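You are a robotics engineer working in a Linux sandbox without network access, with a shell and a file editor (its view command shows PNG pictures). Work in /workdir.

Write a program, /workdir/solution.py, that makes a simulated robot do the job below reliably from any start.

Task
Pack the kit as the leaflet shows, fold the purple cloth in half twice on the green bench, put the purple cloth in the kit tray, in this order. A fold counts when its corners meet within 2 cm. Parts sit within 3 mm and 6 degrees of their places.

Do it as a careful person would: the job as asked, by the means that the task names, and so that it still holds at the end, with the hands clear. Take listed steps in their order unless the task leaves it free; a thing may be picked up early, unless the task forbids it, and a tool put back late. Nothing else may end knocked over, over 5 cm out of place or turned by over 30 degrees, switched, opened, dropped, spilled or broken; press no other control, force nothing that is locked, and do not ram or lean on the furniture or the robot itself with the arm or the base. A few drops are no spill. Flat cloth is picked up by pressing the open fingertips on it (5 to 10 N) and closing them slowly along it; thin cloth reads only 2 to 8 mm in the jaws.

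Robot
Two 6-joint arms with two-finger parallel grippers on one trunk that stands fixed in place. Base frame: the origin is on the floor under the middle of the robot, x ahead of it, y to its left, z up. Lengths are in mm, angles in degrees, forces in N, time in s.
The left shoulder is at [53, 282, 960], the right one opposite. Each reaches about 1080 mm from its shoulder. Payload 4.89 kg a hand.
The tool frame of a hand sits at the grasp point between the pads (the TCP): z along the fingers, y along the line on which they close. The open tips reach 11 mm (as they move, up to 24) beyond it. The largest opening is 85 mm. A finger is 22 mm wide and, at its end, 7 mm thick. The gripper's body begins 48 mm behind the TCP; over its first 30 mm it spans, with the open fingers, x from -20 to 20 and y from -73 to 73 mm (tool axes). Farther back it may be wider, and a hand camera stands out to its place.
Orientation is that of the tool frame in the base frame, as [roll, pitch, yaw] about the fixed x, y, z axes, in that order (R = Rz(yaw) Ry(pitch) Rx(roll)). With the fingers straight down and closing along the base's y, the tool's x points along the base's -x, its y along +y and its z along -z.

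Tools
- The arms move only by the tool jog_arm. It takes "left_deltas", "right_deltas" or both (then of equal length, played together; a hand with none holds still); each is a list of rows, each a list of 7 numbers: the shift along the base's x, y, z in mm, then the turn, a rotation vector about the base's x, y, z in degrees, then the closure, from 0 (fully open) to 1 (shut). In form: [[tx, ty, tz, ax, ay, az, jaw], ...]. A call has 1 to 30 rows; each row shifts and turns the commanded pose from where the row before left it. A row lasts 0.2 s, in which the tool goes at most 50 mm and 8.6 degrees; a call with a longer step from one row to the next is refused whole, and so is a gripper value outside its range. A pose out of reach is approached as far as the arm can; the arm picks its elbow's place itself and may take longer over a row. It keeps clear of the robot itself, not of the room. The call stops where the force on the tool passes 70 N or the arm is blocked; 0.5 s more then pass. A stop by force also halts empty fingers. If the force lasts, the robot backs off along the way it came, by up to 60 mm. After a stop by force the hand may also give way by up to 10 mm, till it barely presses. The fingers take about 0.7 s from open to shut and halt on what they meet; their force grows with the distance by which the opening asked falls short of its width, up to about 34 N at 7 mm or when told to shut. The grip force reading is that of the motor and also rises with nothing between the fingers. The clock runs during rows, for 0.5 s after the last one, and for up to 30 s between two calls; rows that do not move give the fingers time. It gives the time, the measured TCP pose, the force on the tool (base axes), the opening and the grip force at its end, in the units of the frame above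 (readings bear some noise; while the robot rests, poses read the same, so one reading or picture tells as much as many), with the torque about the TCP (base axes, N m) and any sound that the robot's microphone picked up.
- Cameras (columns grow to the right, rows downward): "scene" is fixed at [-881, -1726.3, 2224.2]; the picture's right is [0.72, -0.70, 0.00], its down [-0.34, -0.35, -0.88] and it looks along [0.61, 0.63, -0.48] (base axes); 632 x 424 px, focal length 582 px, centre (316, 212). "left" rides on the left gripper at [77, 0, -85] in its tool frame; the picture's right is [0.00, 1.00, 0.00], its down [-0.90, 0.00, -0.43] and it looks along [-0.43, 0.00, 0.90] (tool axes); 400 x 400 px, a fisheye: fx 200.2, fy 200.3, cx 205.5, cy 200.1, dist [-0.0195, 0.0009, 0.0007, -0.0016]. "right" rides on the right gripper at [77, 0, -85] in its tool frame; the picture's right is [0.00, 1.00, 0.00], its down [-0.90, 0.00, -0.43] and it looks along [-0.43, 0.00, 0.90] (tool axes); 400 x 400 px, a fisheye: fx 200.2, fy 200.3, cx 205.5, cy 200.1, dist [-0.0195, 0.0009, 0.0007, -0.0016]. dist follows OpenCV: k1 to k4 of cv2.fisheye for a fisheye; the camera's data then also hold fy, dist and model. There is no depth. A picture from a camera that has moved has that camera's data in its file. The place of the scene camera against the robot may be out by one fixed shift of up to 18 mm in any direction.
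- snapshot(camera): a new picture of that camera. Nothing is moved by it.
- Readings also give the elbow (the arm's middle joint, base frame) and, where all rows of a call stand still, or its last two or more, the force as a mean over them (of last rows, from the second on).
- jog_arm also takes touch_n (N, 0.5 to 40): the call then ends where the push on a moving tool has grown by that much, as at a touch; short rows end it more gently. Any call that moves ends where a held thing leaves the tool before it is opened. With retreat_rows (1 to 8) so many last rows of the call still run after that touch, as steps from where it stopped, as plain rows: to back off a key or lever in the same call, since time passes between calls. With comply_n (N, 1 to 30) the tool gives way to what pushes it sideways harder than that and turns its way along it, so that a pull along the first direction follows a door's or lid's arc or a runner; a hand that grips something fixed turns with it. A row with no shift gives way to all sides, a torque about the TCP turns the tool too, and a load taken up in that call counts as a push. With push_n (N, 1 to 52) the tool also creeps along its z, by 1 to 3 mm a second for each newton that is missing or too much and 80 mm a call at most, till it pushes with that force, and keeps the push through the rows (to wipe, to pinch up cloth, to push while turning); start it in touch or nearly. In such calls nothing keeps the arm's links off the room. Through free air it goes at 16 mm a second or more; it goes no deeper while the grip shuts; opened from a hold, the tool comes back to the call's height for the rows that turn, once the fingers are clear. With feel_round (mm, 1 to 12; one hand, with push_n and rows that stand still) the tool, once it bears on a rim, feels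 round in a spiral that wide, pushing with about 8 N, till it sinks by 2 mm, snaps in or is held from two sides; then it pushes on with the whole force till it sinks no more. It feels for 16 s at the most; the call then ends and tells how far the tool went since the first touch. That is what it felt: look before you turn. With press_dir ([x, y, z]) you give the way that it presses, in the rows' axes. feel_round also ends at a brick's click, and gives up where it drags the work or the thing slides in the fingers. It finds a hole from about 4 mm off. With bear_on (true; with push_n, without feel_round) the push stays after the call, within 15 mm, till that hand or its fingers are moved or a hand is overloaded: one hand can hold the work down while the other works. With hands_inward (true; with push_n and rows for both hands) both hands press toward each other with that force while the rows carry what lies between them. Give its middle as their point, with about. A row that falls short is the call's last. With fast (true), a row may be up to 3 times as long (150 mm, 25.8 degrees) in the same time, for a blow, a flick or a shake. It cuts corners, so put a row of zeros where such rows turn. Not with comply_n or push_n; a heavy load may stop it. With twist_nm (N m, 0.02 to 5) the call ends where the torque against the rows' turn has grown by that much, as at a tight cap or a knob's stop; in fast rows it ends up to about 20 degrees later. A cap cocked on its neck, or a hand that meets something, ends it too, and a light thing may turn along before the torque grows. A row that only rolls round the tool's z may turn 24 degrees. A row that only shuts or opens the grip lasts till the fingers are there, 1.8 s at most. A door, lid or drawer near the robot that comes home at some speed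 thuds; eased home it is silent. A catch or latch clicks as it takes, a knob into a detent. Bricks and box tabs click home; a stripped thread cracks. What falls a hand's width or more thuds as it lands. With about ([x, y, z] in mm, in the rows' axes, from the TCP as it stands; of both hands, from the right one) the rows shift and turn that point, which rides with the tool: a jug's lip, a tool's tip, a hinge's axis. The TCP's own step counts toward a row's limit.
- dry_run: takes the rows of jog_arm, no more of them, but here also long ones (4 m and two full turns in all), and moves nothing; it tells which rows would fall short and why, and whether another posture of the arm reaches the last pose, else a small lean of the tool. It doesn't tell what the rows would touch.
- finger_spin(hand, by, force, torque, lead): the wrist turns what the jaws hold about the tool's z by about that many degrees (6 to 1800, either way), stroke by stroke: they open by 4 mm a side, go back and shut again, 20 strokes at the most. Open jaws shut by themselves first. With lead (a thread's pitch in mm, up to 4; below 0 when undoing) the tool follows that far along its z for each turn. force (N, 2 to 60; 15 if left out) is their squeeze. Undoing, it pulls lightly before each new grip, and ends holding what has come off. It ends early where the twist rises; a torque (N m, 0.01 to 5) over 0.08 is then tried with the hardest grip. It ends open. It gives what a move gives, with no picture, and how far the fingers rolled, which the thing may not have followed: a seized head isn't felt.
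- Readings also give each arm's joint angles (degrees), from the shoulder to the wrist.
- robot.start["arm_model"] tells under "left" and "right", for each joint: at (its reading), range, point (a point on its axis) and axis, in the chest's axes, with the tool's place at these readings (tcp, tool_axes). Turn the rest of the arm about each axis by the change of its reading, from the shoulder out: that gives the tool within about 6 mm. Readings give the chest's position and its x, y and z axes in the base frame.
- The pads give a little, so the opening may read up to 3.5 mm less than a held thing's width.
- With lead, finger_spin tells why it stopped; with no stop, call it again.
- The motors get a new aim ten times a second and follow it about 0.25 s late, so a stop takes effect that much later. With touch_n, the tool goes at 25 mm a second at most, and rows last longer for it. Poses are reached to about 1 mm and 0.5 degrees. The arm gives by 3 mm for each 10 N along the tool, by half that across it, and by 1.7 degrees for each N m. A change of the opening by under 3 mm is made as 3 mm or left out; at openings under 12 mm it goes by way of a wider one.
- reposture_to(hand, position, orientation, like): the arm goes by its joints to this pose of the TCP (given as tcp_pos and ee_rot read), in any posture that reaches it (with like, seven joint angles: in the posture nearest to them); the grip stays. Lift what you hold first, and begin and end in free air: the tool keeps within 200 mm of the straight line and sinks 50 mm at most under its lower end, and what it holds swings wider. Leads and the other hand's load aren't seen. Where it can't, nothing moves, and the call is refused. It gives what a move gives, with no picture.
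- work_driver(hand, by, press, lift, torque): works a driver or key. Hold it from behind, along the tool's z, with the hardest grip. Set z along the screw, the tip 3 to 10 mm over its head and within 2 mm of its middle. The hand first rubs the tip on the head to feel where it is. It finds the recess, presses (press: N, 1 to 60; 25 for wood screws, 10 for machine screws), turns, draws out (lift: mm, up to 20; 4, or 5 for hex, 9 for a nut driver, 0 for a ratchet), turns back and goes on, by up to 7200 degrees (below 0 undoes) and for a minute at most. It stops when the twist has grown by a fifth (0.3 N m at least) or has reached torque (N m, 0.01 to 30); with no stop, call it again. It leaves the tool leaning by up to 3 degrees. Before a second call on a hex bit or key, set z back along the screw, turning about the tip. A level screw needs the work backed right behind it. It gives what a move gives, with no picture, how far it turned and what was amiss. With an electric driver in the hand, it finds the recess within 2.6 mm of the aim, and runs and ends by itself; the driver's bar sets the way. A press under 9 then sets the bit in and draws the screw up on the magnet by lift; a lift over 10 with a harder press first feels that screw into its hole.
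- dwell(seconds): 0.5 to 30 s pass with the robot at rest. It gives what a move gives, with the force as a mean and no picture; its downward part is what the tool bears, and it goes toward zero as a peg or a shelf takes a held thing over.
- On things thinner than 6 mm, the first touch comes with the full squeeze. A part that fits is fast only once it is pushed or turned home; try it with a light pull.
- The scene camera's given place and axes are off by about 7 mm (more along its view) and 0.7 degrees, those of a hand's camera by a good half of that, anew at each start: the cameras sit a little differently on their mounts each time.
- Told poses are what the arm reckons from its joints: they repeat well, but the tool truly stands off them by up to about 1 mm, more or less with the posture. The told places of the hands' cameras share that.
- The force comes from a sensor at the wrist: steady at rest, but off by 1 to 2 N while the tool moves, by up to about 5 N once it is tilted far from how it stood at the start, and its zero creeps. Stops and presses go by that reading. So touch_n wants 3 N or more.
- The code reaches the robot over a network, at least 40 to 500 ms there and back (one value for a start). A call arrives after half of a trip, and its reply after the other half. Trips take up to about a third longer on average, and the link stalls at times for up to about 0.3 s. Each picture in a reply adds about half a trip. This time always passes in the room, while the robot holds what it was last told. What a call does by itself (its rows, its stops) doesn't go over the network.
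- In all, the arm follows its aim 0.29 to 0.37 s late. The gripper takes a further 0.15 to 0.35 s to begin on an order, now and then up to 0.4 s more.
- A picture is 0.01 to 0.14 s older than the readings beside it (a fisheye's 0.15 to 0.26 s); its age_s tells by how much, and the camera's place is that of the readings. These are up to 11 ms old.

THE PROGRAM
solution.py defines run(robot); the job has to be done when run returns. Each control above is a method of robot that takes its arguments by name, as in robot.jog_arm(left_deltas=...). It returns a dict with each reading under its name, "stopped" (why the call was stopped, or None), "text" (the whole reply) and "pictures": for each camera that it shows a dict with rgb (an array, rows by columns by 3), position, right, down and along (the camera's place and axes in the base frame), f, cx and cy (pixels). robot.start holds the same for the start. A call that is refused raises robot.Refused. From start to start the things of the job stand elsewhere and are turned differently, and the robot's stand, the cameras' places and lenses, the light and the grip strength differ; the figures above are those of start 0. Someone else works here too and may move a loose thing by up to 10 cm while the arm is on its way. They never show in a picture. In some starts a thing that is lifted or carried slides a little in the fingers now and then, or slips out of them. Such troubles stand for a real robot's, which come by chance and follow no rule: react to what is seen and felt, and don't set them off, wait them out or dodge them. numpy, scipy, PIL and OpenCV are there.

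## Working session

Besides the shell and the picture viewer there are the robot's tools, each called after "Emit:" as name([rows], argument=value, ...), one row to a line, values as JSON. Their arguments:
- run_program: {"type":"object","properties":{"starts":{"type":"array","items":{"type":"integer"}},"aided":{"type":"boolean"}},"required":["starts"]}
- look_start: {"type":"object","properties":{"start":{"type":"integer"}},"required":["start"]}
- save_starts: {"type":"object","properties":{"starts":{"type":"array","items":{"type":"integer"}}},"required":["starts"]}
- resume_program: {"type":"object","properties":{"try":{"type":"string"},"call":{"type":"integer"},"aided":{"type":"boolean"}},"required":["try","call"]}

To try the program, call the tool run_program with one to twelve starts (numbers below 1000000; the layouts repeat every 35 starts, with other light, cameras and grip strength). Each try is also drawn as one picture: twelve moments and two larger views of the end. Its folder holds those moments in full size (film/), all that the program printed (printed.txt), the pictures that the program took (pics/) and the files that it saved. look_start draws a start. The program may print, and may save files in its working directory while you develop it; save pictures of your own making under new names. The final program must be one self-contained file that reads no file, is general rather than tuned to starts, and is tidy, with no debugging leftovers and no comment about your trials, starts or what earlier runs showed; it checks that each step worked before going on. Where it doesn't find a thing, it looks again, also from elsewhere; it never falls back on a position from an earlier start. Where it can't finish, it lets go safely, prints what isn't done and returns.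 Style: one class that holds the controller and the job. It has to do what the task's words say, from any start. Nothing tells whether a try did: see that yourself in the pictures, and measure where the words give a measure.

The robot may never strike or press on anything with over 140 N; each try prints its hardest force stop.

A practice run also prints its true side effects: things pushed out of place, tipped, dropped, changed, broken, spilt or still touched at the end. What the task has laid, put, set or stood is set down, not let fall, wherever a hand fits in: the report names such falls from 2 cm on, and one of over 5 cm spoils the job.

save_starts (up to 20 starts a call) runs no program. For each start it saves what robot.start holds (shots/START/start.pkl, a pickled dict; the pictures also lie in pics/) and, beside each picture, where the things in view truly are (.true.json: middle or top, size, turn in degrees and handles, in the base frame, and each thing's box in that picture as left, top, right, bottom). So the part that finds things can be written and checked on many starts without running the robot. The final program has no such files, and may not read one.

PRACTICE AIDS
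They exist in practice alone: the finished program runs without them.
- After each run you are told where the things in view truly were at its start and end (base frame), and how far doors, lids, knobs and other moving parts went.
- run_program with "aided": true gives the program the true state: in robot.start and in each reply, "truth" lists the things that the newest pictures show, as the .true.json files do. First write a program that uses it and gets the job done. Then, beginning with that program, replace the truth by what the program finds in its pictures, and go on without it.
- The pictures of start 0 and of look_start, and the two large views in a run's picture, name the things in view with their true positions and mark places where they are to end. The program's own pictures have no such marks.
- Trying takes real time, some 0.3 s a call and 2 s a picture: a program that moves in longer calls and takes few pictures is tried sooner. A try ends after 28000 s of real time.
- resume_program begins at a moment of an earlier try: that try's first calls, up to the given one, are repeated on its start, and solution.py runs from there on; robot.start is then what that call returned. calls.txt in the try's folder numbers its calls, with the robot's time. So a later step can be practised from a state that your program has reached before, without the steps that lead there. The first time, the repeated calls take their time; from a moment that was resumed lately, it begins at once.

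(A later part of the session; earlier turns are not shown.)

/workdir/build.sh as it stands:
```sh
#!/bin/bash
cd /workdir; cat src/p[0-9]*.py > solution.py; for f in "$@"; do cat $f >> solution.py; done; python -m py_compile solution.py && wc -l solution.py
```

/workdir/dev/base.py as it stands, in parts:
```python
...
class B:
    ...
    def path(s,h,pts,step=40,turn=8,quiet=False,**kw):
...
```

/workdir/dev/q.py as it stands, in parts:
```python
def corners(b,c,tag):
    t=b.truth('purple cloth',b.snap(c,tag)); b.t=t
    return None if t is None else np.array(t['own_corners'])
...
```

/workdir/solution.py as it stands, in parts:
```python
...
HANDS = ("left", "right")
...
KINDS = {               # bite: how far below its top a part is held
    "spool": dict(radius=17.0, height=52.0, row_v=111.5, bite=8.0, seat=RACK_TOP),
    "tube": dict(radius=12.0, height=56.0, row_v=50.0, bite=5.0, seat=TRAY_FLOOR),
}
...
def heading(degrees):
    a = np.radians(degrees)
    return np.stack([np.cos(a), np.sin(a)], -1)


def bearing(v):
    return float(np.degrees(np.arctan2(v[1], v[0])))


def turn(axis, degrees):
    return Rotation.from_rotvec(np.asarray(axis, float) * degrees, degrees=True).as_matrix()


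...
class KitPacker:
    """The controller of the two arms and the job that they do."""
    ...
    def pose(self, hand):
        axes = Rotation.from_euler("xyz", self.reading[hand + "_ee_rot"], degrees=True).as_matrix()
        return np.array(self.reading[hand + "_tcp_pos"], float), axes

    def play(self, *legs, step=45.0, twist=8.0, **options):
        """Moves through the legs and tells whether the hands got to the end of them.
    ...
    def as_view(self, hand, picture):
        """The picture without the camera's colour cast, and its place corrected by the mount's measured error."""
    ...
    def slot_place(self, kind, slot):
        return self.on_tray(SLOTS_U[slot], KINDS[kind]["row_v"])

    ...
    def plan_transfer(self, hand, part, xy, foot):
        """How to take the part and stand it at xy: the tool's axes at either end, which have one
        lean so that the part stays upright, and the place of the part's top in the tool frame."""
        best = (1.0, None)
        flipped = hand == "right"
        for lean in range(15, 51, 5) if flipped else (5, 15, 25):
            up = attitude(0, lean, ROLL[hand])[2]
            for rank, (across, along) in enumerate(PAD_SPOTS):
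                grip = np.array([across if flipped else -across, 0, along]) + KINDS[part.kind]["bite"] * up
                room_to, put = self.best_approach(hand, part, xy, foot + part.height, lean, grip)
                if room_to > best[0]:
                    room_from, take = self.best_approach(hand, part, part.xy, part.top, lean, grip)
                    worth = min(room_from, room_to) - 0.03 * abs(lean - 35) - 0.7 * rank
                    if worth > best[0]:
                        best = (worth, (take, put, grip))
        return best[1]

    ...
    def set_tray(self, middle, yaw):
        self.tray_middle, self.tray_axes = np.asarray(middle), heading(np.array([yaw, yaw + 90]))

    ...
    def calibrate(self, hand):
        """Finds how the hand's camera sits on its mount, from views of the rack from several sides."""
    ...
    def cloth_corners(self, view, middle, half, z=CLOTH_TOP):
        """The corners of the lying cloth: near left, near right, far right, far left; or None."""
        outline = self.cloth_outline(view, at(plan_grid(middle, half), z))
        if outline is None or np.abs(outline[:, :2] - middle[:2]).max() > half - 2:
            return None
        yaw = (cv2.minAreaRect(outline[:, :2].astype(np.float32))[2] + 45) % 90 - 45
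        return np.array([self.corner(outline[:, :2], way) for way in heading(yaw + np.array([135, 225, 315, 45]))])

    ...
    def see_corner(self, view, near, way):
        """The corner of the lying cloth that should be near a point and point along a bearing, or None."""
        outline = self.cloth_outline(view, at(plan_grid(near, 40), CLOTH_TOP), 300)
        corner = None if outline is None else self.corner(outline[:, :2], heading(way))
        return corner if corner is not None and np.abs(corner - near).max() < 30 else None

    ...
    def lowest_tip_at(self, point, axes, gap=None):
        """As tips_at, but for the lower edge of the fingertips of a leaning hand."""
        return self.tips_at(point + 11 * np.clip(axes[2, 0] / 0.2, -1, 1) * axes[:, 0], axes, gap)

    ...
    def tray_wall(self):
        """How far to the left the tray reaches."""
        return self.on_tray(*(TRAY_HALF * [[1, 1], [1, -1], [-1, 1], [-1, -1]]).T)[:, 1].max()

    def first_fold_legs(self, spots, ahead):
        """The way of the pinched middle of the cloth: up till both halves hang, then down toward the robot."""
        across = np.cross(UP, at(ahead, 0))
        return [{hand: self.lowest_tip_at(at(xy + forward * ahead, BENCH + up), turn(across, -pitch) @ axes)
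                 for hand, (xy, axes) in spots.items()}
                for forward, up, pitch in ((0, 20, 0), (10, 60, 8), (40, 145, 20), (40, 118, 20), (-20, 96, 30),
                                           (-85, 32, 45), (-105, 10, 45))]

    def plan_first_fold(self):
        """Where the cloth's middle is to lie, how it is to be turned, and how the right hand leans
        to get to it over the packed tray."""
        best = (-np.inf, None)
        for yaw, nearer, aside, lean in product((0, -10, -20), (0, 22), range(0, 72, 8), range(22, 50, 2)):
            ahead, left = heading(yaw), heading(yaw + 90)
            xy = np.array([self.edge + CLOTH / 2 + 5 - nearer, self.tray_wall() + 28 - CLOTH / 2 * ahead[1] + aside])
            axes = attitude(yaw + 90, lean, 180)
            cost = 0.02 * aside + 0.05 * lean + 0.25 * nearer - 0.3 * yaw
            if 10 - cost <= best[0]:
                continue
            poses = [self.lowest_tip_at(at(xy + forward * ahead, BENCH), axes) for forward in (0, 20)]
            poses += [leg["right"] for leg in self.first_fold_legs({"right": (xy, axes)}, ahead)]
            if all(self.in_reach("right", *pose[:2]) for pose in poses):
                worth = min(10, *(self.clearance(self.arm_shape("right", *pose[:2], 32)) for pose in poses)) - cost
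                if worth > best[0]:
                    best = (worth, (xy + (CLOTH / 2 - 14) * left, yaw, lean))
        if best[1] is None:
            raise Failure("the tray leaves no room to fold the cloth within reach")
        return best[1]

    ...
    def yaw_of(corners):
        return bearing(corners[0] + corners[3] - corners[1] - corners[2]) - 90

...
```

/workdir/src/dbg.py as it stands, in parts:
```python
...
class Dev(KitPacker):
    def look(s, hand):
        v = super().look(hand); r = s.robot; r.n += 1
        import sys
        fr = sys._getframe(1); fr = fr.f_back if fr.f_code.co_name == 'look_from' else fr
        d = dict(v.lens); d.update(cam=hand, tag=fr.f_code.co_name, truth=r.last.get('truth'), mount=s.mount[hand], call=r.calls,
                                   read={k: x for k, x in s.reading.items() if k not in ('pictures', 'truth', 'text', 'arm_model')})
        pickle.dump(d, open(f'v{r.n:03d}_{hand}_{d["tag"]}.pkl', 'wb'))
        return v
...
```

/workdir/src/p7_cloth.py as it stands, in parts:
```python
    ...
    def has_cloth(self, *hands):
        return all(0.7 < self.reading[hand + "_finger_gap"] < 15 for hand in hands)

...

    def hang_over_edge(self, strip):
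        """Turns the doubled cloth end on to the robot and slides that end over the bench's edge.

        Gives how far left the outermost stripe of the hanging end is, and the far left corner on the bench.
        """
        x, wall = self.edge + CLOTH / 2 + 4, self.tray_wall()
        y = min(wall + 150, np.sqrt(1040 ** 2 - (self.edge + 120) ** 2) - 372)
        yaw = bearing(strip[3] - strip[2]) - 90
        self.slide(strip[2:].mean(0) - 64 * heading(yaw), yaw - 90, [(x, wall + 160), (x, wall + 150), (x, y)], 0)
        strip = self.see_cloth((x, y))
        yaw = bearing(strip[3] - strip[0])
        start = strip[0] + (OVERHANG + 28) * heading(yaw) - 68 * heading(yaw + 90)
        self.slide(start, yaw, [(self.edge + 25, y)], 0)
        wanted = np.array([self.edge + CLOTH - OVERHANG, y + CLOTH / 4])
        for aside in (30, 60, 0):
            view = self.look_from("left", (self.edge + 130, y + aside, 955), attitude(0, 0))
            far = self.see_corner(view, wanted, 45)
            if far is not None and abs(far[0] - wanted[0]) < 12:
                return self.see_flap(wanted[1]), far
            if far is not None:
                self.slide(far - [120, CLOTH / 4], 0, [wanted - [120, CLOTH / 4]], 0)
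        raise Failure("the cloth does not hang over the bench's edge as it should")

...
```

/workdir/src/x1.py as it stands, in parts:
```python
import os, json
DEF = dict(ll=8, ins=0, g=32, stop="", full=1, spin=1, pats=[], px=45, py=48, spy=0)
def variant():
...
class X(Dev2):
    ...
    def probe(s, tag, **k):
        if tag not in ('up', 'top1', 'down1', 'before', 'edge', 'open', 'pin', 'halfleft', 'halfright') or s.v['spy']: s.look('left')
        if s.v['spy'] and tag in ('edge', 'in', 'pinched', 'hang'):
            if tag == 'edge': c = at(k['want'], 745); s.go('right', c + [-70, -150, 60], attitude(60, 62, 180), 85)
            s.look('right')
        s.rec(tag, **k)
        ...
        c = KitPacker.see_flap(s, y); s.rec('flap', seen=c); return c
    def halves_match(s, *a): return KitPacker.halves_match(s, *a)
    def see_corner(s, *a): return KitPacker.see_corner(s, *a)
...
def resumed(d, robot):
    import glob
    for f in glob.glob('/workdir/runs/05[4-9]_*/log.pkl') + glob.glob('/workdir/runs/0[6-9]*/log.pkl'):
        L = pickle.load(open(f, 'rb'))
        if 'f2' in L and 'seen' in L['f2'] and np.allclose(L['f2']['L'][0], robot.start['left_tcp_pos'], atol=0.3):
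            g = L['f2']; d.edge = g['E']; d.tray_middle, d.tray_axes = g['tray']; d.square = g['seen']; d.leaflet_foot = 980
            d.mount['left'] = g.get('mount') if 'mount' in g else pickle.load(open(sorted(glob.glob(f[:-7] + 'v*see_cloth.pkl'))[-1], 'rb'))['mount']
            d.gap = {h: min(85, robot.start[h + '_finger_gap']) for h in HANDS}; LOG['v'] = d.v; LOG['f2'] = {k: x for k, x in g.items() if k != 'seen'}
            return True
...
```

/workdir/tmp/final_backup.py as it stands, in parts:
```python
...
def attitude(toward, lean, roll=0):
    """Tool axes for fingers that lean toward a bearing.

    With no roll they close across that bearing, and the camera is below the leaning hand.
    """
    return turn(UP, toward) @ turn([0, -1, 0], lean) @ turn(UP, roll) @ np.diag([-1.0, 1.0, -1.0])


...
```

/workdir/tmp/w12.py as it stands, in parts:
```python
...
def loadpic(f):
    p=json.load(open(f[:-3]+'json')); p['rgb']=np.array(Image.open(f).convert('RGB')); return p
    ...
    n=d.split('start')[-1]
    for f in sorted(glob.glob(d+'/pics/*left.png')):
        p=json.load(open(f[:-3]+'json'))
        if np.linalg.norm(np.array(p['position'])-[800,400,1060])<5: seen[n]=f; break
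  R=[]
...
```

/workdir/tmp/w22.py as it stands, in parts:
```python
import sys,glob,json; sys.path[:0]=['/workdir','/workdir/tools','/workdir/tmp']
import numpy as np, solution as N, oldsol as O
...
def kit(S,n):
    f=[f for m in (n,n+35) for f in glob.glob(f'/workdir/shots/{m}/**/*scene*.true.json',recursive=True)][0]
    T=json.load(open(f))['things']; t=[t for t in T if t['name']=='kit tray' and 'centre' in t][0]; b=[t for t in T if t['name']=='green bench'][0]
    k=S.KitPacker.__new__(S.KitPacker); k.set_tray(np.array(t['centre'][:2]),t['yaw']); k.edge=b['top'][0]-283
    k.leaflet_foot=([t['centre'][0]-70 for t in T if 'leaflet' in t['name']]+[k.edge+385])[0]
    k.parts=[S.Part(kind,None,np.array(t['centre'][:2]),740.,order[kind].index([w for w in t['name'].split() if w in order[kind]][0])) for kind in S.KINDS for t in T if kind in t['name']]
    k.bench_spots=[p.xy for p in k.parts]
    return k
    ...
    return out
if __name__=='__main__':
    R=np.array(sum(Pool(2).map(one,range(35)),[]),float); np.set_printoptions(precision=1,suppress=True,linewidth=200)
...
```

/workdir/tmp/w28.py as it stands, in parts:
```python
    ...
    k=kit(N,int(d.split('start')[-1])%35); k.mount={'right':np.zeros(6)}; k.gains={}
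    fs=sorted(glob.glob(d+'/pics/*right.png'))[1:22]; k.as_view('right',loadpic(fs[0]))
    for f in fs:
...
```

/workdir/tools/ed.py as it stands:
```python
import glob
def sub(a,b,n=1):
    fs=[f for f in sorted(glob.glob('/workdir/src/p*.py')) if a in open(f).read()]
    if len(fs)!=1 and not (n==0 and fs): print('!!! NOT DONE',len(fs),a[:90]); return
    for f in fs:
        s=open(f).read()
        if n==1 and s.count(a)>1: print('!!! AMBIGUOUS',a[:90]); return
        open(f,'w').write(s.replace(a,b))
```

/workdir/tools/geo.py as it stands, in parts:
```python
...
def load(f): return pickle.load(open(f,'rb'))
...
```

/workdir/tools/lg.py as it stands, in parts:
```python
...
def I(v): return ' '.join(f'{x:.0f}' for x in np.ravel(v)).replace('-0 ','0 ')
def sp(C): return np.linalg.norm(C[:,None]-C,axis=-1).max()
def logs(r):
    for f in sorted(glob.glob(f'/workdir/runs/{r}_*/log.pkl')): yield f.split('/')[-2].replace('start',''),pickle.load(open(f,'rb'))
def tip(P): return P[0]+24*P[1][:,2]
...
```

```bash
cd /workdir; cat > tmp/w29.py <<'E'
import sys; sys.path[:0]=['/workdir','/workdir/tools']
from lg import *
import solution as S
rows=[]
for r in ('066','067','068','069','070','071','072','073'):
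  for n,L in logs(r):
    if not all(k in L for k in ('flat','f1','f2')) or L['v'].get('spin',1)!=1: continue
    k=S.KitPacker.__new__(S.KitPacker); k.tray_middle,k.tray_axes=L['f1']['tray']; E=L['f1']['E']
    F=L['flat']['C']; C=L['f1']['C']; g=L.get('top1') or L.get('down1')
    if g is None or F is None: continue
    R=L['down1']['R'][1]; Lh=L['down1']['L'][1]
    lean=np.degrees(np.arccos(np.clip(-(S.turn([0,1,0],45)@R)[2,2],-1,1)))
    rows.append((k.tray_wall(),n,f"wall {k.tray_wall():.0f} E {E:.0f} near {F[:2,0].min()-E:.0f} gapy {F[1:3,1].min()-k.tray_wall():.0f} yaw {S.KitPacker.yaw_of(F[:,:2]):.0f} lean {lean:.0f} skew {I((F[0]-F[3])[1])},{I((F[1]-F[2])[1])} f1 {I((C[0]-C[3])[:2])} | {I((C[1]-C[2])[:2])} f2 {sp(L['f2']['C']):.0f} f3 {sp(L['f3']['C']) if 'f3' in L else -1:.0f}"))
for w,n,s in sorted(rows): print(n,s)
E
python tmp/w29.py
```

```text
069_80 wall 156 E 591 near 7 gapy 13 yaw -0 lean 10 skew -4,-5 f1 1 -1 | 4 -8 f2 9 f3 10
072_95 wall 157 E 641 near 6 gapy 22 yaw -1 lean 22 skew -1,-3 f1 0 -4 | 4 -5 f2 7 f3 9
072_98 wall 160 E 644 near 3 gapy 21 yaw -0 lean 22 skew -4,-3 f1 2 -6 | 3 -7 f2 9 f3 9
067_80 wall 165 E 592 near 5 gapy 13 yaw -1 lean 10 skew -2,-4 f1 2 -4 | 5 -9 f2 10 f3 12
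067_81 wall 167 E 642 near 6 gapy 19 yaw -0 lean 22 skew -5,-6 f1 3 -6 | 2 -6 f2 8 f3 13
072_92 wall 168 E 593 near 6 gapy 26 yaw 0 lean 22 skew -7,-8 f1 2 -6 | 4 -8 f2 10 f3 11
072_93 wall 173 E 643 near 4 gapy 19 yaw 0 lean 24 skew -3,-10 f1 2 -4 | 4 -7 f2 8 f3 15
069_8 wall 175 E 592 near 6 gapy 11 yaw 1 lean 11 skew -9,-10 f1 2 -3 | 4 -6 f2 9 f3 11
067_8 wall 176 E 593 near 6 gapy 11 yaw -0 lean 10 skew -3,-5 f1 4 -5 | 6 -9 f2 13 f3 19
072_91 wall 179 E 592 near 8 gapy 19 yaw -0 lean 22 skew -6,-6 f1 2 -7 | 2 -9 f2 9 f3 17
073_86 wall 180 E 591 near 7 gapy 17 yaw 0 lean 22 skew -8,-9 f1 2 -6 | 4 -8 f2 13 f3 14
069_84 wall 180 E 591 near 7 gapy 10 yaw 0 lean 10 skew -6,-7 f1 1 -2 | 3 -5 f2 11 f3 10
069_81 wall 181 E 642 near 6 gapy 9 yaw 0 lean 24 skew -4,-6 f1 1 -2 | 3 -4 f2 9 f3 11
067_84 wall 184 E 592 near 6 gapy 11 yaw 0 lean 10 skew -6,-8 f1 3 -6 | 6 -9 f2 14 f3 21
067_55 wall 187 E 641 near 7 gapy 28 yaw 0 lean 30 skew -5,-7 f1 2 -5 | 2 -9 f2 13 f3 12
072_86 wall 187 E 591 near 5 gapy 19 yaw -1 lean 22 skew -5,-5 f1 1 -6 | 2 -8 f2 12 f3 -1
073_31 wall 189 E 642 near 5 gapy 34 yaw -9 lean 24 skew 36,36 f1 2 -5 | 3 -6 f2 8 f3 15
072_96 wall 190 E 593 near 6 gapy 20 yaw -0 lean 22 skew -3,-4 f1 2 -6 | 2 -8 f2 10 f3 13
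072_88 wall 192 E 642 near 6 gapy 34 yaw 0 lean 34 skew -5,-8 f1 2 -7 | 4 -9 f2 10 f3 11
067_31 wall 195 E 643 near 6 gapy 36 yaw -9 lean 25 skew 36,36 f1 1 -6 | 1 -8 f2 8 f3 13
069_79 wall 213 E 593 near 5 gapy 12 yaw -0 lean 18 skew -6,-7 f1 2 -3 | 3 -4 f2 6 f3 17
067_79 wall 216 E 593 near 6 gapy 12 yaw 0 lean 19 skew -7,-7 f1 1 -4 | 4 -7 f2 7 f3 12
073_106 wall 217 E 641 near 7 gapy 34 yaw -10 lean 29 skew 39,39 f1 1 -7 | 2 -9 f2 9 f3 16
073_36 wall 217 E 642 near 7 gapy 27 yaw -9 lean 27 skew 36,37 f1 1 -5 | 3 -7 f2 12 f3 13
069_1 wall 217 E 642 near 6 gapy 26 yaw -10 lean 28 skew 37,38 f1 1 -3 | 4 -5 f2 8 f3 14
069_85 wall 219 E 592 near 7 gapy 9 yaw 0 lean 19 skew -8,-8 f1 0 -2 | 2 -4 f2 7 f3 9
067_1 wall 224 E 642 near 10 gapy 19 yaw -19 lean 21 skew 77,78 f1 -1 -6 | 2 -8 f2 9 f3 12
067_85 wall 224 E 592 near 6 gapy 10 yaw 1 lean 20 skew -7,-11 f1 -1 -5 | 4 -5 f2 7 f3 9
072_94 wall 229 E 591 near 6 gapy 20 yaw -0 lean 22 skew -2,-4 f1 6 -8 | -3 -10 f2 12 f3 21
067_83 wall 229 E 592 near 6 gapy 17 yaw -0 lean 22 skew -4,-5 f1 3 -6 | 1 -7 f2 8 f3 11
072_99 wall 229 E 592 near 6 gapy 21 yaw -0 lean 22 skew -4,-5 f1 3 -5 | 3 -7 f2 9 f3 10
069_82 wall 231 E 642 near 6 gapy 41 yaw -9 lean 37 skew 36,36 f1 1 -4 | 0 -5 f2 12 f3 13
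069_83 wall 231 E 592 near 6 gapy 10 yaw -0 lean 22 skew -4,-5 f1 1 -3 | 2 -4 f2 12 f3 17
073_117 wall 231 E 643 near 5 gapy 42 yaw -10 lean 39 skew 37,37 f1 2 -5 | 3 -8 f2 8 f3 12
073_82 wall 233 E 642 near 7 gapy 26 yaw -9 lean 33 skew 33,35 f1 2 -5 | 0 -7 f2 8 f3 12
067_82 wall 233 E 642 near 6 gapy 26 yaw -9 lean 33 skew 36,37 f1 2 -7 | 0 -7 f2 9 f3 11
073_12 wall 234 E 642 near 5 gapy 27 yaw -10 lean 33 skew 37,38 f1 1 -7 | 1 -8 f2 8 f3 11
073_87 wall 242 E 593 near 4 gapy 28 yaw -1 lean 28 skew -3,-6 f1 1 -6 | 1 -9 f2 9 f3 10
072_97 wall 252 E 593 near 5 gapy 36 yaw -0 lean 34 skew -4,-6 f1 3 -5 | 5 -9 f2 13 f3 16
067_19 wall 269 E 593 near 5 gapy 51 yaw -1 lean 46 skew -3,-5 f1 1 -4 | 4 -6 f2 9 f3 12
069_19 wall 269 E 593 near 6 gapy 36 yaw -0 lean 40 skew -3,-5 f1 1 -3 | 3 -3 f2 8 f3 14
```

```bash
cd /workdir; cat > tmp/w30.py <<'E'
import sys,inspect,textwrap; sys.path[:0]=['/workdir','/workdir/tools','/workdir/tmp']
from w22 import *
src=textwrap.dedent(inspect.getsource(N.KitPacker.plan_first_fold)).replace("if 10 - cost <= best[0]:","if False:").replace("            if worth > best[0]:","            self.alts[yaw,nearer]=max(self.alts.get((yaw,nearer),(-99,)),(round(worth,1),round(worth+cost,1),aside,lean))\n            if worth > best[0]:")
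ns=dict(vars(N)); exec(src,ns); N.KitPacker.plan_first_fold=ns['plan_first_fold']
for n,mid,yaw in ((19,(794,155),-89),(19,(794,161),-90),(19,(794,175),-90),(12,(836,112),-93),(12,(836,135),-93)):
    k=kit(N,n); k.set_tray(np.array(mid,float),yaw); k.alts={}
    for p in k.parts: p.xy,p.foot,p.seated=k.slot_place(p.kind,p.slot),N.KINDS[p.kind]['seat'],True
    try: r=k.plan_first_fold()
    except Exception as e: r=e
    print(n,mid,round(k.tray_wall()),k.edge,r,{a:tuple(map(float,b)) for a,b in k.alts.items()})
E
python tmp/w30.py; diff <(sed -n '/def first_fold_legs/,/def halves_match/p' runs/069_start19/solution.py | head -150 | grep -v 'self.probe') <(sed -n '/def first_fold_legs/,/def halves_match/p' solution.py) | cut -c1-150 | head -70
```

```text
19 (794, 155) 270 592.0 (array([728.        , 438.51354079]), 0, 38) {(0, 0): (7.2, 9.6, 24.0, 38.0), (0, 22): (2.7, 10.0, 16.0, 30.0), (-10, 0): (5.1, 10.0, 8.0, 34.0), (-10, 22): (0.2, 10.0, 0.0, 26.0), (-20, 0): (2.4, 10.0, 0.0, 32.0), (-20, 22): (-2.9, 10.0, 0.0, 28.0)}
19 (794, 161) 273 592.0 (array([728., 458.]), 0, 48) {(0, 0): (5.3, 8.5, 40.0, 48.0), (0, 22): (2.6, 9.9, 16.0, 30.0), (-10, 0): (4.8, 10.0, 16.0, 38.0), (-10, 22): (-0.1, 10.0, 8.0, 28.0), (-20, 0): (2.3, 10.0, 0.0, 34.0), (-20, 22): (-2.9, 10.0, 0.0, 28.0)}
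19 (794, 175) 287 592.0 (array([748.31683679, 468.97041838]), -10, 42) {(0, 0): (-1.1, 1.3, 16.0, 42.0), (0, 22): (1.9, 10.0, 32.0, 40.0), (-10, 0): (2.4, 7.8, 16.0, 42.0), (-10, 22): (-0.3, 10.0, 8.0, 32.0), (-20, 0): (1.8, 10.0, 8.0, 40.0), (-20, 22): (-3.1, 10.0, 0.0, 32.0)}
12 (836, 112) 231 642.0 (array([798.31683679, 421.40563992]), -10, 44) {(0, 0): (-1.3, 1.6, 24.0, 48.0), (0, 22): (1.9, 10.0, 32.0, 40.0), (-10, 0): (4.3, 10.0, 24.0, 44.0), (-10, 22): (0.0, 10.0, 0.0, 30.0), (-20, 0): (2.2, 10.0, 0.0, 36.0), (-20, 22): (-3.0, 10.0, 0.0, 30.0)}
12 (836, 135) 254 642.0 (array([818.01635677, 437.18389696]), -20, 44) {(0, 0): (-5.4, -3.0, 0.0, 48.0), (0, 22): (-6.0, 1.9, 16.0, 42.0), (-10, 0): (-3.3, 2.3, 8.0, 48.0), (-10, 22): (-0.8, 10.0, 16.0, 40.0), (-20, 0): (-0.7, 7.5, 0.0, 44.0), (-20, 22): (-3.3, 10.0, 0.0, 36.0)}
12,13c12,13
<         best, shape = (-np.inf, None), self.hand_shape(32)
<         for yaw, nearer, aside, lean in product((0, -10, -20), (0, 22), range(0, 72, 8), range(10, 50, 2)):
---
>         best = (-np.inf, None)
>         for yaw, nearer, aside, lean in product((0, -10, -20), (0, 22), range(0, 72, 8), range(22, 50, 2)):
23c23
<                 worth = min(10, *(self.clearance(None, xy, pose[0] + shape @ pose[1].T) for pose in poses)) - cost
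---
>                 worth = min(10, *(self.clearance(self.arm_shape("right", *pose[:2], 32)) for pose in poses)) - cost
55d54
<                 self.note("ridge", "left", sides)
72c71
<         for _ in range(3):
---
>         for inset in (4.5, 7.5, 3.0, 6.0):
76,77c75,77
<             spots = {"left": (corners[[0, 3]].mean(0) - 10 * left, attitude(yaw - 90 + self.v['pl'], 8)),
<                      "right": (corners[[1, 2]].mean(0) + 14 * left + self.v['ra'] * ahead, attitude(yaw + 90 + self.v['pr'], lean, 180))}
---
>             left_end, right_end = self.middle_line(corners)
>             spots = {"left": (left_end - 19.5 * left, attitude(yaw - 90, 8)),
>                      "right": (right_end + inset * left + 1.5 * ahead, attitude(yaw + 90, lean, 180))}
84c84
<                 if self.halves_match(corners):
---
>                 if self.halves_match(corners) and self.has_cloth(*HANDS):
91a92
>         self.expect_cloth(*HANDS)
98c99
<         if np.abs(self.sides_of(strip) - CLOTH * np.array([0.5, 1, 0.5, 1])).max() > 45:
---
>         if np.abs(self.sides_of(strip) - CLOTH * np.array([0.5, 1, 0.5, 1])).max() > 25:
```

```bash
cd /workdir; python - <<'E'
import glob,json
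ts=[(f.split('/')[-1],json.load(open(f))) for f in sorted(glob.glob('/workdir/runs/078_start229/pics/*.json'))]
snaps=[l.split() for l in open('/workdir/runs/078_start229/calls.txt') if 'snapshot' in l]
ts=[t for t in ts if not t[0].startswith('000')]
for t,s in zip(ts,snaps):
    if t[0][:3] in('356','396','405','407','417'): print(t[0],s)
E
awk '$1>=358 && $1<=384' runs/078_start229/calls.txt | tr '\n' ';'
```

```text
356_right.json ['315', '450.1', 's', 'snapshot']
396_left.json ['353', '503.3', 's', 'snapshot']
405_left.json ['361', '524.3', 's', 'snapshot']
407_right.json ['363', '525.5', 's', 'snapshot']
417_left.json ['372', '548.7', 's', 'snapshot']
358 522.0 s jog_arm;359 523.1 s jog_arm;360 524.2 s dwell;361 524.3 s snapshot;362 525.4 s dwell;363 525.5 s snapshot;364 528.1 s jog_arm;365 533.0 s jog_arm;366 534.9 s jog_arm;367 537.8 s jog_arm;368 541.8 s jog_arm;369 543.4 s jog_arm;370 547.5 s jog_arm;371 548.6 s dwell;372 548.7 s snapshot;373 552.8 s jog_arm;374 554.2 s jog_arm;375 557.5 s jog_arm;376 563.6 s jog_arm;377 564.5 s jog_arm;378 565.4 s jog_arm;379 566.5 s jog_arm;380 567.9 s jog_arm;381 569.0 s dwell;382 569.0 s snapshot;383 571.0 s jog_arm;384 572.5 s jog_arm;
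```

```bash
cd /workdir; cp keep/solution_078.py solution.py; cat >> solution.py <<'E'
def run(robot):
    k = KitPacker(robot); k.gap = {h: 0.0 for h in HANDS}; k.gains = {h: np.ones(3, np.float32) for h in HANDS}
    spots = {}
    for h in HANDS:
        p, A = k.pose(h); spots[h] = ((p - k.lowest_tip_at(np.zeros(3), A)[0])[:2], A)
        print(h, spots[h][0].round(), np.degrees(np.arccos(-A[2, 2])).round())
    ahead = heading(bearing(spots['left'][0] - spots['right'][0]) - 90); ahead = heading(bearing(spots['right'][1][:, 2]) - 90)
    legs = k.first_fold_legs(spots, ahead)
    def show(tag, want=None):
        r = k.reading; s = (r['stopped'] or '')[:60], [x[:60] for x in r if 'reach' in x]
        err = '' if want is None else (k.pose('right')[0] - want['right'][0]).round()
        f = np.round(r['right_contact_force']); g = r['left_finger_gap'], r['right_finger_gap']
        T = robot.snapshot(camera='right').get('truth') or []
        C = [np.array(t['own_corners']).astype(int).tolist() for t in T if 'cloth' in t['name']]
        print(tag, s, err, f, g, C)
    show('start')
    for i, leg in enumerate(legs[1:]):
        k.play(leg, step=15 if i < 2 else 12); show(i + 1, leg)
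E
```

```text
(no output)
```

Emit:
resume_program(try="078_start229", call=363, aided=true)

```text
start 229: the program ran to its end; ended at 536 s after 13 calls; force stops 0; side effects: work cloth is still touched; picture: runs/079_start229/film.png
truly, at the start (base frame, mm): kit tray middle [794.0, 153.0, 769.0], turned -89.0 degrees; short black spool middle [906.0, -82.0, 766.0], turned -172.0 degrees; short red spool middle [666.0, -83.0, 766.0], turned 117.0 degrees; short teal spool middle [812.0, -11.0, 766.0], turned -9.0 degrees; short purple spool middle [735.0, -158.0, 766.0], turned 8.0 degrees; short white spool middle [835.0, -136.0, 766.0], turned 156.0 degrees; yellow bead tube middle [717.0, -101.0, 768.0], turned 90.0 degrees; pink bead tube middle [649.0, -212.0, 768.0], turned -147.0 degrees; blue bead tube middle [745.0, -23.0, 768.0], turned -159.0 degrees; orange bead tube middle [877.0, -223.0, 768.0], turned 124.0 degrees; green bead tube middle [896.0, -8.0, 768.0], turned -170.0 degrees; purple cloth middle [820.0, 468.0, 741.0], its own corners [[729.0, 640.0, 741.0], [651.0, 392.0, 741.0], [900.0, 307.0, 741.0], [979.0, 555.0, 741.0]], 100% lying open; green bench top [875.0, 360.0, 740.0], turned -90.0 degrees; kit tray top [735.0, 152.0, 745.0], turned -89.0 degrees
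truly, at the end (base frame, mm): kit tray middle [794.0, 161.0, 769.0], turned -90.0 degrees; short black spool middle [907.0, 244.0, 790.0], turned -162.0 degrees; short red spool middle [906.0, 202.0, 790.0], turned 151.0 degrees; short teal spool middle [906.0, 160.0, 790.0], turned -40.0 degrees; short purple spool middle [906.0, 118.0, 790.0], turned 47.0 degrees; short white spool middle [906.0, 76.0, 790.0], turned -179.0 degrees; yellow bead tube middle [846.0, 245.0, 773.0], turned 76.0 degrees; pink bead tube middle [845.0, 203.0, 773.0], turned -153.0 degrees; blue bead tube middle [845.0, 161.0, 773.0], turned -165.0 degrees; orange bead tube middle [844.0, 119.0, 773.0], turned 117.0 degrees; green bead tube middle [844.0, 77.0, 773.0], turned -176.0 degrees; purple cloth middle [678.0, 468.0, 744.0], its own corners [[723.0, 318.0, 741.0], [743.0, 338.0, 742.0], [737.0, 601.0, 741.0], [742.0, 583.0, 741.0]], 54% lying open; green bench top [875.0, 360.0, 740.0], turned -90.0 degrees; kit tray top [735.0, 161.0, 745.0], turned -90.0 degrees
left [731. 582.] 8.0
right [729. 344.] 48.0
start ('', [])  [-3.  1. -3.] (1.6, 1.2) [[[613, 324, 741], [853, 337, 741], [838, 601, 741], [619, 589, 741]]]
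1 ('', []) [0. 0. 1.] [-3.  0. -4.] (1.6, 1.2) [[[645, 323, 741], [844, 338, 741], [823, 602, 741], [653, 588, 741]]]
2 ('', []) [ 0.  0. -1.] [-2.  1. -4.] (1.6, 1.2) [[[772, 318, 774], [774, 334, 774], [790, 594, 775], [775, 583, 769]]]
3 ('', []) [0. 0. 0.] [-3.  0. -3.] (1.6, 1.2) [[[766, 318, 747], [777, 335, 748], [781, 594, 746], [773, 583, 741]]]
4 ('', []) [-1.  0.  1.] [-4.  0. -3.] (1.6, 1.2) [[[744, 319, 741], [763, 340, 741], [757, 595, 741], [760, 583, 741]]]
5 ('', []) [-0. -0.  0.] [-4.  0. -3.] (1.6, 1.2) [[[738, 319, 741], [758, 337, 742], [748, 601, 741], [749, 584, 741]]]
6 ('', []) [ 1.  0. -0.] [-4.  0. -2.] (1.6, 1.2) [[[723, 318, 741], [743, 338, 742], [737, 601, 741], [742, 583, 741]]]
```

```bash
cd /workdir; cp keep/solution_078.py solution.py; cat > tmp/w31.py <<'E'
import sys,types; sys.path[:0]=['/workdir','/workdir/tools','/workdir/tmp']
from w22 import *
from w12 import loadpic
import pickle
S=N
def one(d):
    allp=[f for f in sorted(glob.glob(d+'/pics/*.png')) if not f.split('/')[-1].startswith('000')]
    fs={h:[f for f in allp if f.endswith(h+'.png')] for h in S.HANDS}
    class K(S.KitPacker):
        def look_from(s,hand,place,axes):
            s.view=s.as_view(hand,loadpic(fs[hand].pop(0))); return s.view
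    k=K(types.SimpleNamespace(start={})); k.calibrate('left'); k.calibrate('right')
    pos=[json.load(open(f[:-3]+'json'))['position'] for f in allp]; out=[]
    for i,f in enumerate(allp[:-1]):
        if f.endswith('left.png') and 845<pos[i][2]<865 and allp[i+1].endswith('right.png') and pos[i+1][1]>150 and pos[i+1][2]<905:
            v=k.as_view('left',loadpic(allp[i-1])); c=k.cloth_corners(v,v.origin,330); yaw=k.yaw_of(c); AX=S.heading(np.array([yaw,yaw+90])); r=[]
            for hand,pair,g in (('left',(0,3),f),('right',(1,2),allp[i+1])):
                v=k.as_view(hand,loadpic(g))
                e=[k.see_corner(v,c[j]+dr*AX[0],yaw+135+90*j) for j,dr in zip(pair,(15,-15))]
                if any(x is None for x in e): r+=[np.nan]*3; continue
                r+=[(np.mean(e,0)-c[[*pair]].mean(0))@AX[0],(e[0]-e[1])@AX[1],(c[pair[0]]-c[pair[1]])@AX[1]]
            out.append(r)
    t=[np.nan]*5
    if glob.glob(d+'/log.pkl'):
        L=pickle.load(open(d+'/log.pkl','rb'))
        if 'f3' in L: C=L['f1']['C']; t=[*(C[0]-C[3])[:2],*(C[1]-C[2])[:2],np.linalg.norm(L['f3']['C'][:,None]-L['f3']['C'],axis=-1).max()]
    return d.split('/')[-1],out,t
if __name__=='__main__':
    A=Pool(2).map(one,[d for r in ('073','074','075','078') for d in sorted(glob.glob(f'/workdir/runs/{r}_*'))]); pickle.dump(A,open('/workdir/tmp/w31.pkl','wb'))
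    for n,o,t in A:
        for r in o: print(n.replace('start',''),' '.join(f'{x:5.1f}' for x in r),'' if np.isnan(t[0]) else ' '.join(f'{x:.0f}' for x in t))
E
time python tmp/w31.py
```

```text
073_106  -2.3  -7.8  -3.8  -0.3  -8.6  -5.0 1 -7 2 -9 16
073_117  -0.8  -5.4  -5.2   0.2  -6.6  -6.3 2 -5 3 -8 12
073_12  -0.7  -9.1  -7.7   0.3  -8.7  -7.5 1 -7 1 -8 11
073_31   0.3  -5.2  -4.0   0.8  -6.3  -6.0 2 -5 3 -6 15
073_36  -1.1  -5.7  -5.7   0.4  -5.9  -6.7 1 -5 3 -7 13
073_82  -1.1  -4.8  -6.3  -0.2  -5.6  -5.9 2 -5 0 -7 12
073_86  -0.8  -7.2  -5.8  -0.4  -7.3  -5.5 2 -6 4 -8 14
073_87  -1.4  -7.6  -3.8   0.6  -7.9  -6.5 1 -6 1 -9 10
074_200  -0.4  -6.2  -5.0   0.4  -6.6  -4.7 
074_202  -1.5  -8.3  -3.1   2.2  -8.8  -3.4 
074_203  -0.4  -6.3  -3.6   0.8  -6.6  -4.3 
074_204  -1.8  -7.0  -5.4   1.4  -8.4  -3.0 
074_205  -2.8  -4.8  -2.1   0.4  -6.8  -4.2 
074_206  -0.8  -6.9  -5.8   0.1  -8.2  -8.2 
074_207  -1.3  -7.7  -4.2   2.3  -9.3  -4.8 
074_208  -1.0  -7.4  -4.1   0.1  -6.6  -4.2 
074_209  -0.4  -8.1  -3.1   1.2  -8.7  -5.3 
074_210  -1.1  -6.8  -0.7  -0.2  -7.1  -4.1 
074_211  -1.3  -4.9  -1.7  -0.5  -5.1  -4.0 
075_212  -1.8  -5.7  -5.9  -0.7  -5.4  -8.5 
075_213  -1.4  -6.4  -2.8  -0.5  -6.6  -4.4 
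075_214  -1.0  -5.9  -4.6   0.9  -6.2  -6.8 
075_215  -1.5  -7.1  -5.3  -0.7  -5.7  -6.4 
075_217  -1.1  -7.2  -6.0   0.0  -7.3  -5.2 
075_218  -1.6  -7.6  -3.6   0.2  -7.4  -6.5 
075_219  -0.5  -6.5  -4.1   0.5  -6.1  -6.0 
075_220  -1.8  -6.2  -3.7   0.3  -8.1  -6.5 
075_222  -0.1  -8.1  -5.5   1.7  -7.6  -5.8 
075_223  -0.6  -6.3  -3.2   1.5  -7.6  -5.4 
078_224  -1.1  -7.0  -4.2  -0.3  -6.4  -5.1 
078_225  -1.9  -8.2  -4.3  -0.7  -8.1  -5.6 
078_226   0.0  -8.3  -7.4   0.7  -7.4  -4.9 
078_227  -1.1  -7.4  -3.1   0.8  -6.5  -5.1 
078_228  -0.8  -5.0  -2.3  -0.3  -4.8  -5.3 
078_229  -2.3 -12.4  -4.4   5.6 -16.0  -6.2 
078_230  -3.1  -5.9  -2.4   0.5  -7.1  -5.1 
078_231  -0.1  -7.2  -3.3   1.6  -7.4  -7.4 
078_232  -0.2  -6.5  -4.9   0.9  -7.0  -6.3 
078_233   0.5  -4.7  -3.4  -0.0  -6.5  -4.5 
078_234  -3.8  -6.8  -3.2  -0.0  -8.6  -5.6 
078_235  -0.4  -5.9  -3.1   0.1  -7.4  -4.7 
real	0m40.165s
user	1m9.894s
sys	0m4.946s
```

```bash
cd /workdir; sed -n '/def halves_match/,/def hang_over_edge/p' src/p7_cloth.py | grep -n "probe\|note"; PYTHONPATH=tools python - <<'E'
from ed import sub
s=open('src/p7_cloth.py').read()
a=s.index("    def halves_match("); b=s.index("    def hang_over_edge(")
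s=s[:a]+'''    def corner_miss(self, corners, spots):
        """By how much the corners, as the pinching hands see them, will miss each other once they are folded."""
        yaw = bearing(spots["left"][0] - spots["right"][0]) - 90
        ahead, misses = heading(yaw), [0.0]
        for hand, pair in (("left", (0, 3)), ("right", (1, 2))):
            view = self.look(hand)
            near, far = (self.see_corner(view, corners[k] + drawn * ahead, yaw + 135 + 90 * k)
                         for k, drawn in zip(pair, (15, -15)))
            if near is not None and far is not None:
                misses.append(np.linalg.norm(near + 2 * ((spots[hand][0] - near) @ ahead) * ahead - far))
            self.probe("half" + hand, uneven=misses[-1])
        return max(misses)

'''+s[b:]
open('src/p7_cloth.py','w').write(s)
sub("for inset in (4.5, 7.5, 3.0, 6.0):","for inset, most_miss in ((4.5, 9), (7.5, 10), (3.0, 12), (6.0, 17)):")
sub("if self.halves_match(corners) and self.has_cloth(*HANDS):","if self.corner_miss(corners, spots) < most_miss and self.has_cloth(*HANDS):")
sub("""            spots = {"left": (left_end - 19.5 * left, attitude(yaw - 90, 8)),
                     "right": (right_end + inset * left + 1.5 * ahead, attitude(yaw + 90, lean, 180))}
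""","""            slant = (corners[:2] - corners[2:]).mean(0) @ left / 4      # the best crease for a skewed square
            spots = {"left": (left_end - 19.5 * left + (slant - 1.2) * ahead, attitude(yaw - 90, 8)),
                     "right": (right_end + inset * left - slant * ahead, attitude(yaw + 90, lean, 180))}
""")
sub("range(0, 72, 8), range(22, 50, 2)","range(0, 72, 8), range(22, 46, 2)")
E
sed -i 's/stop="", full=1/stop="", full=0/' src/x1.py; ls tmp/q; ./build.sh src/dbg.py src/x1.py
```

```text
10:            self.probe("half" + hand, uneven=uneven)
1710 solution.py
```

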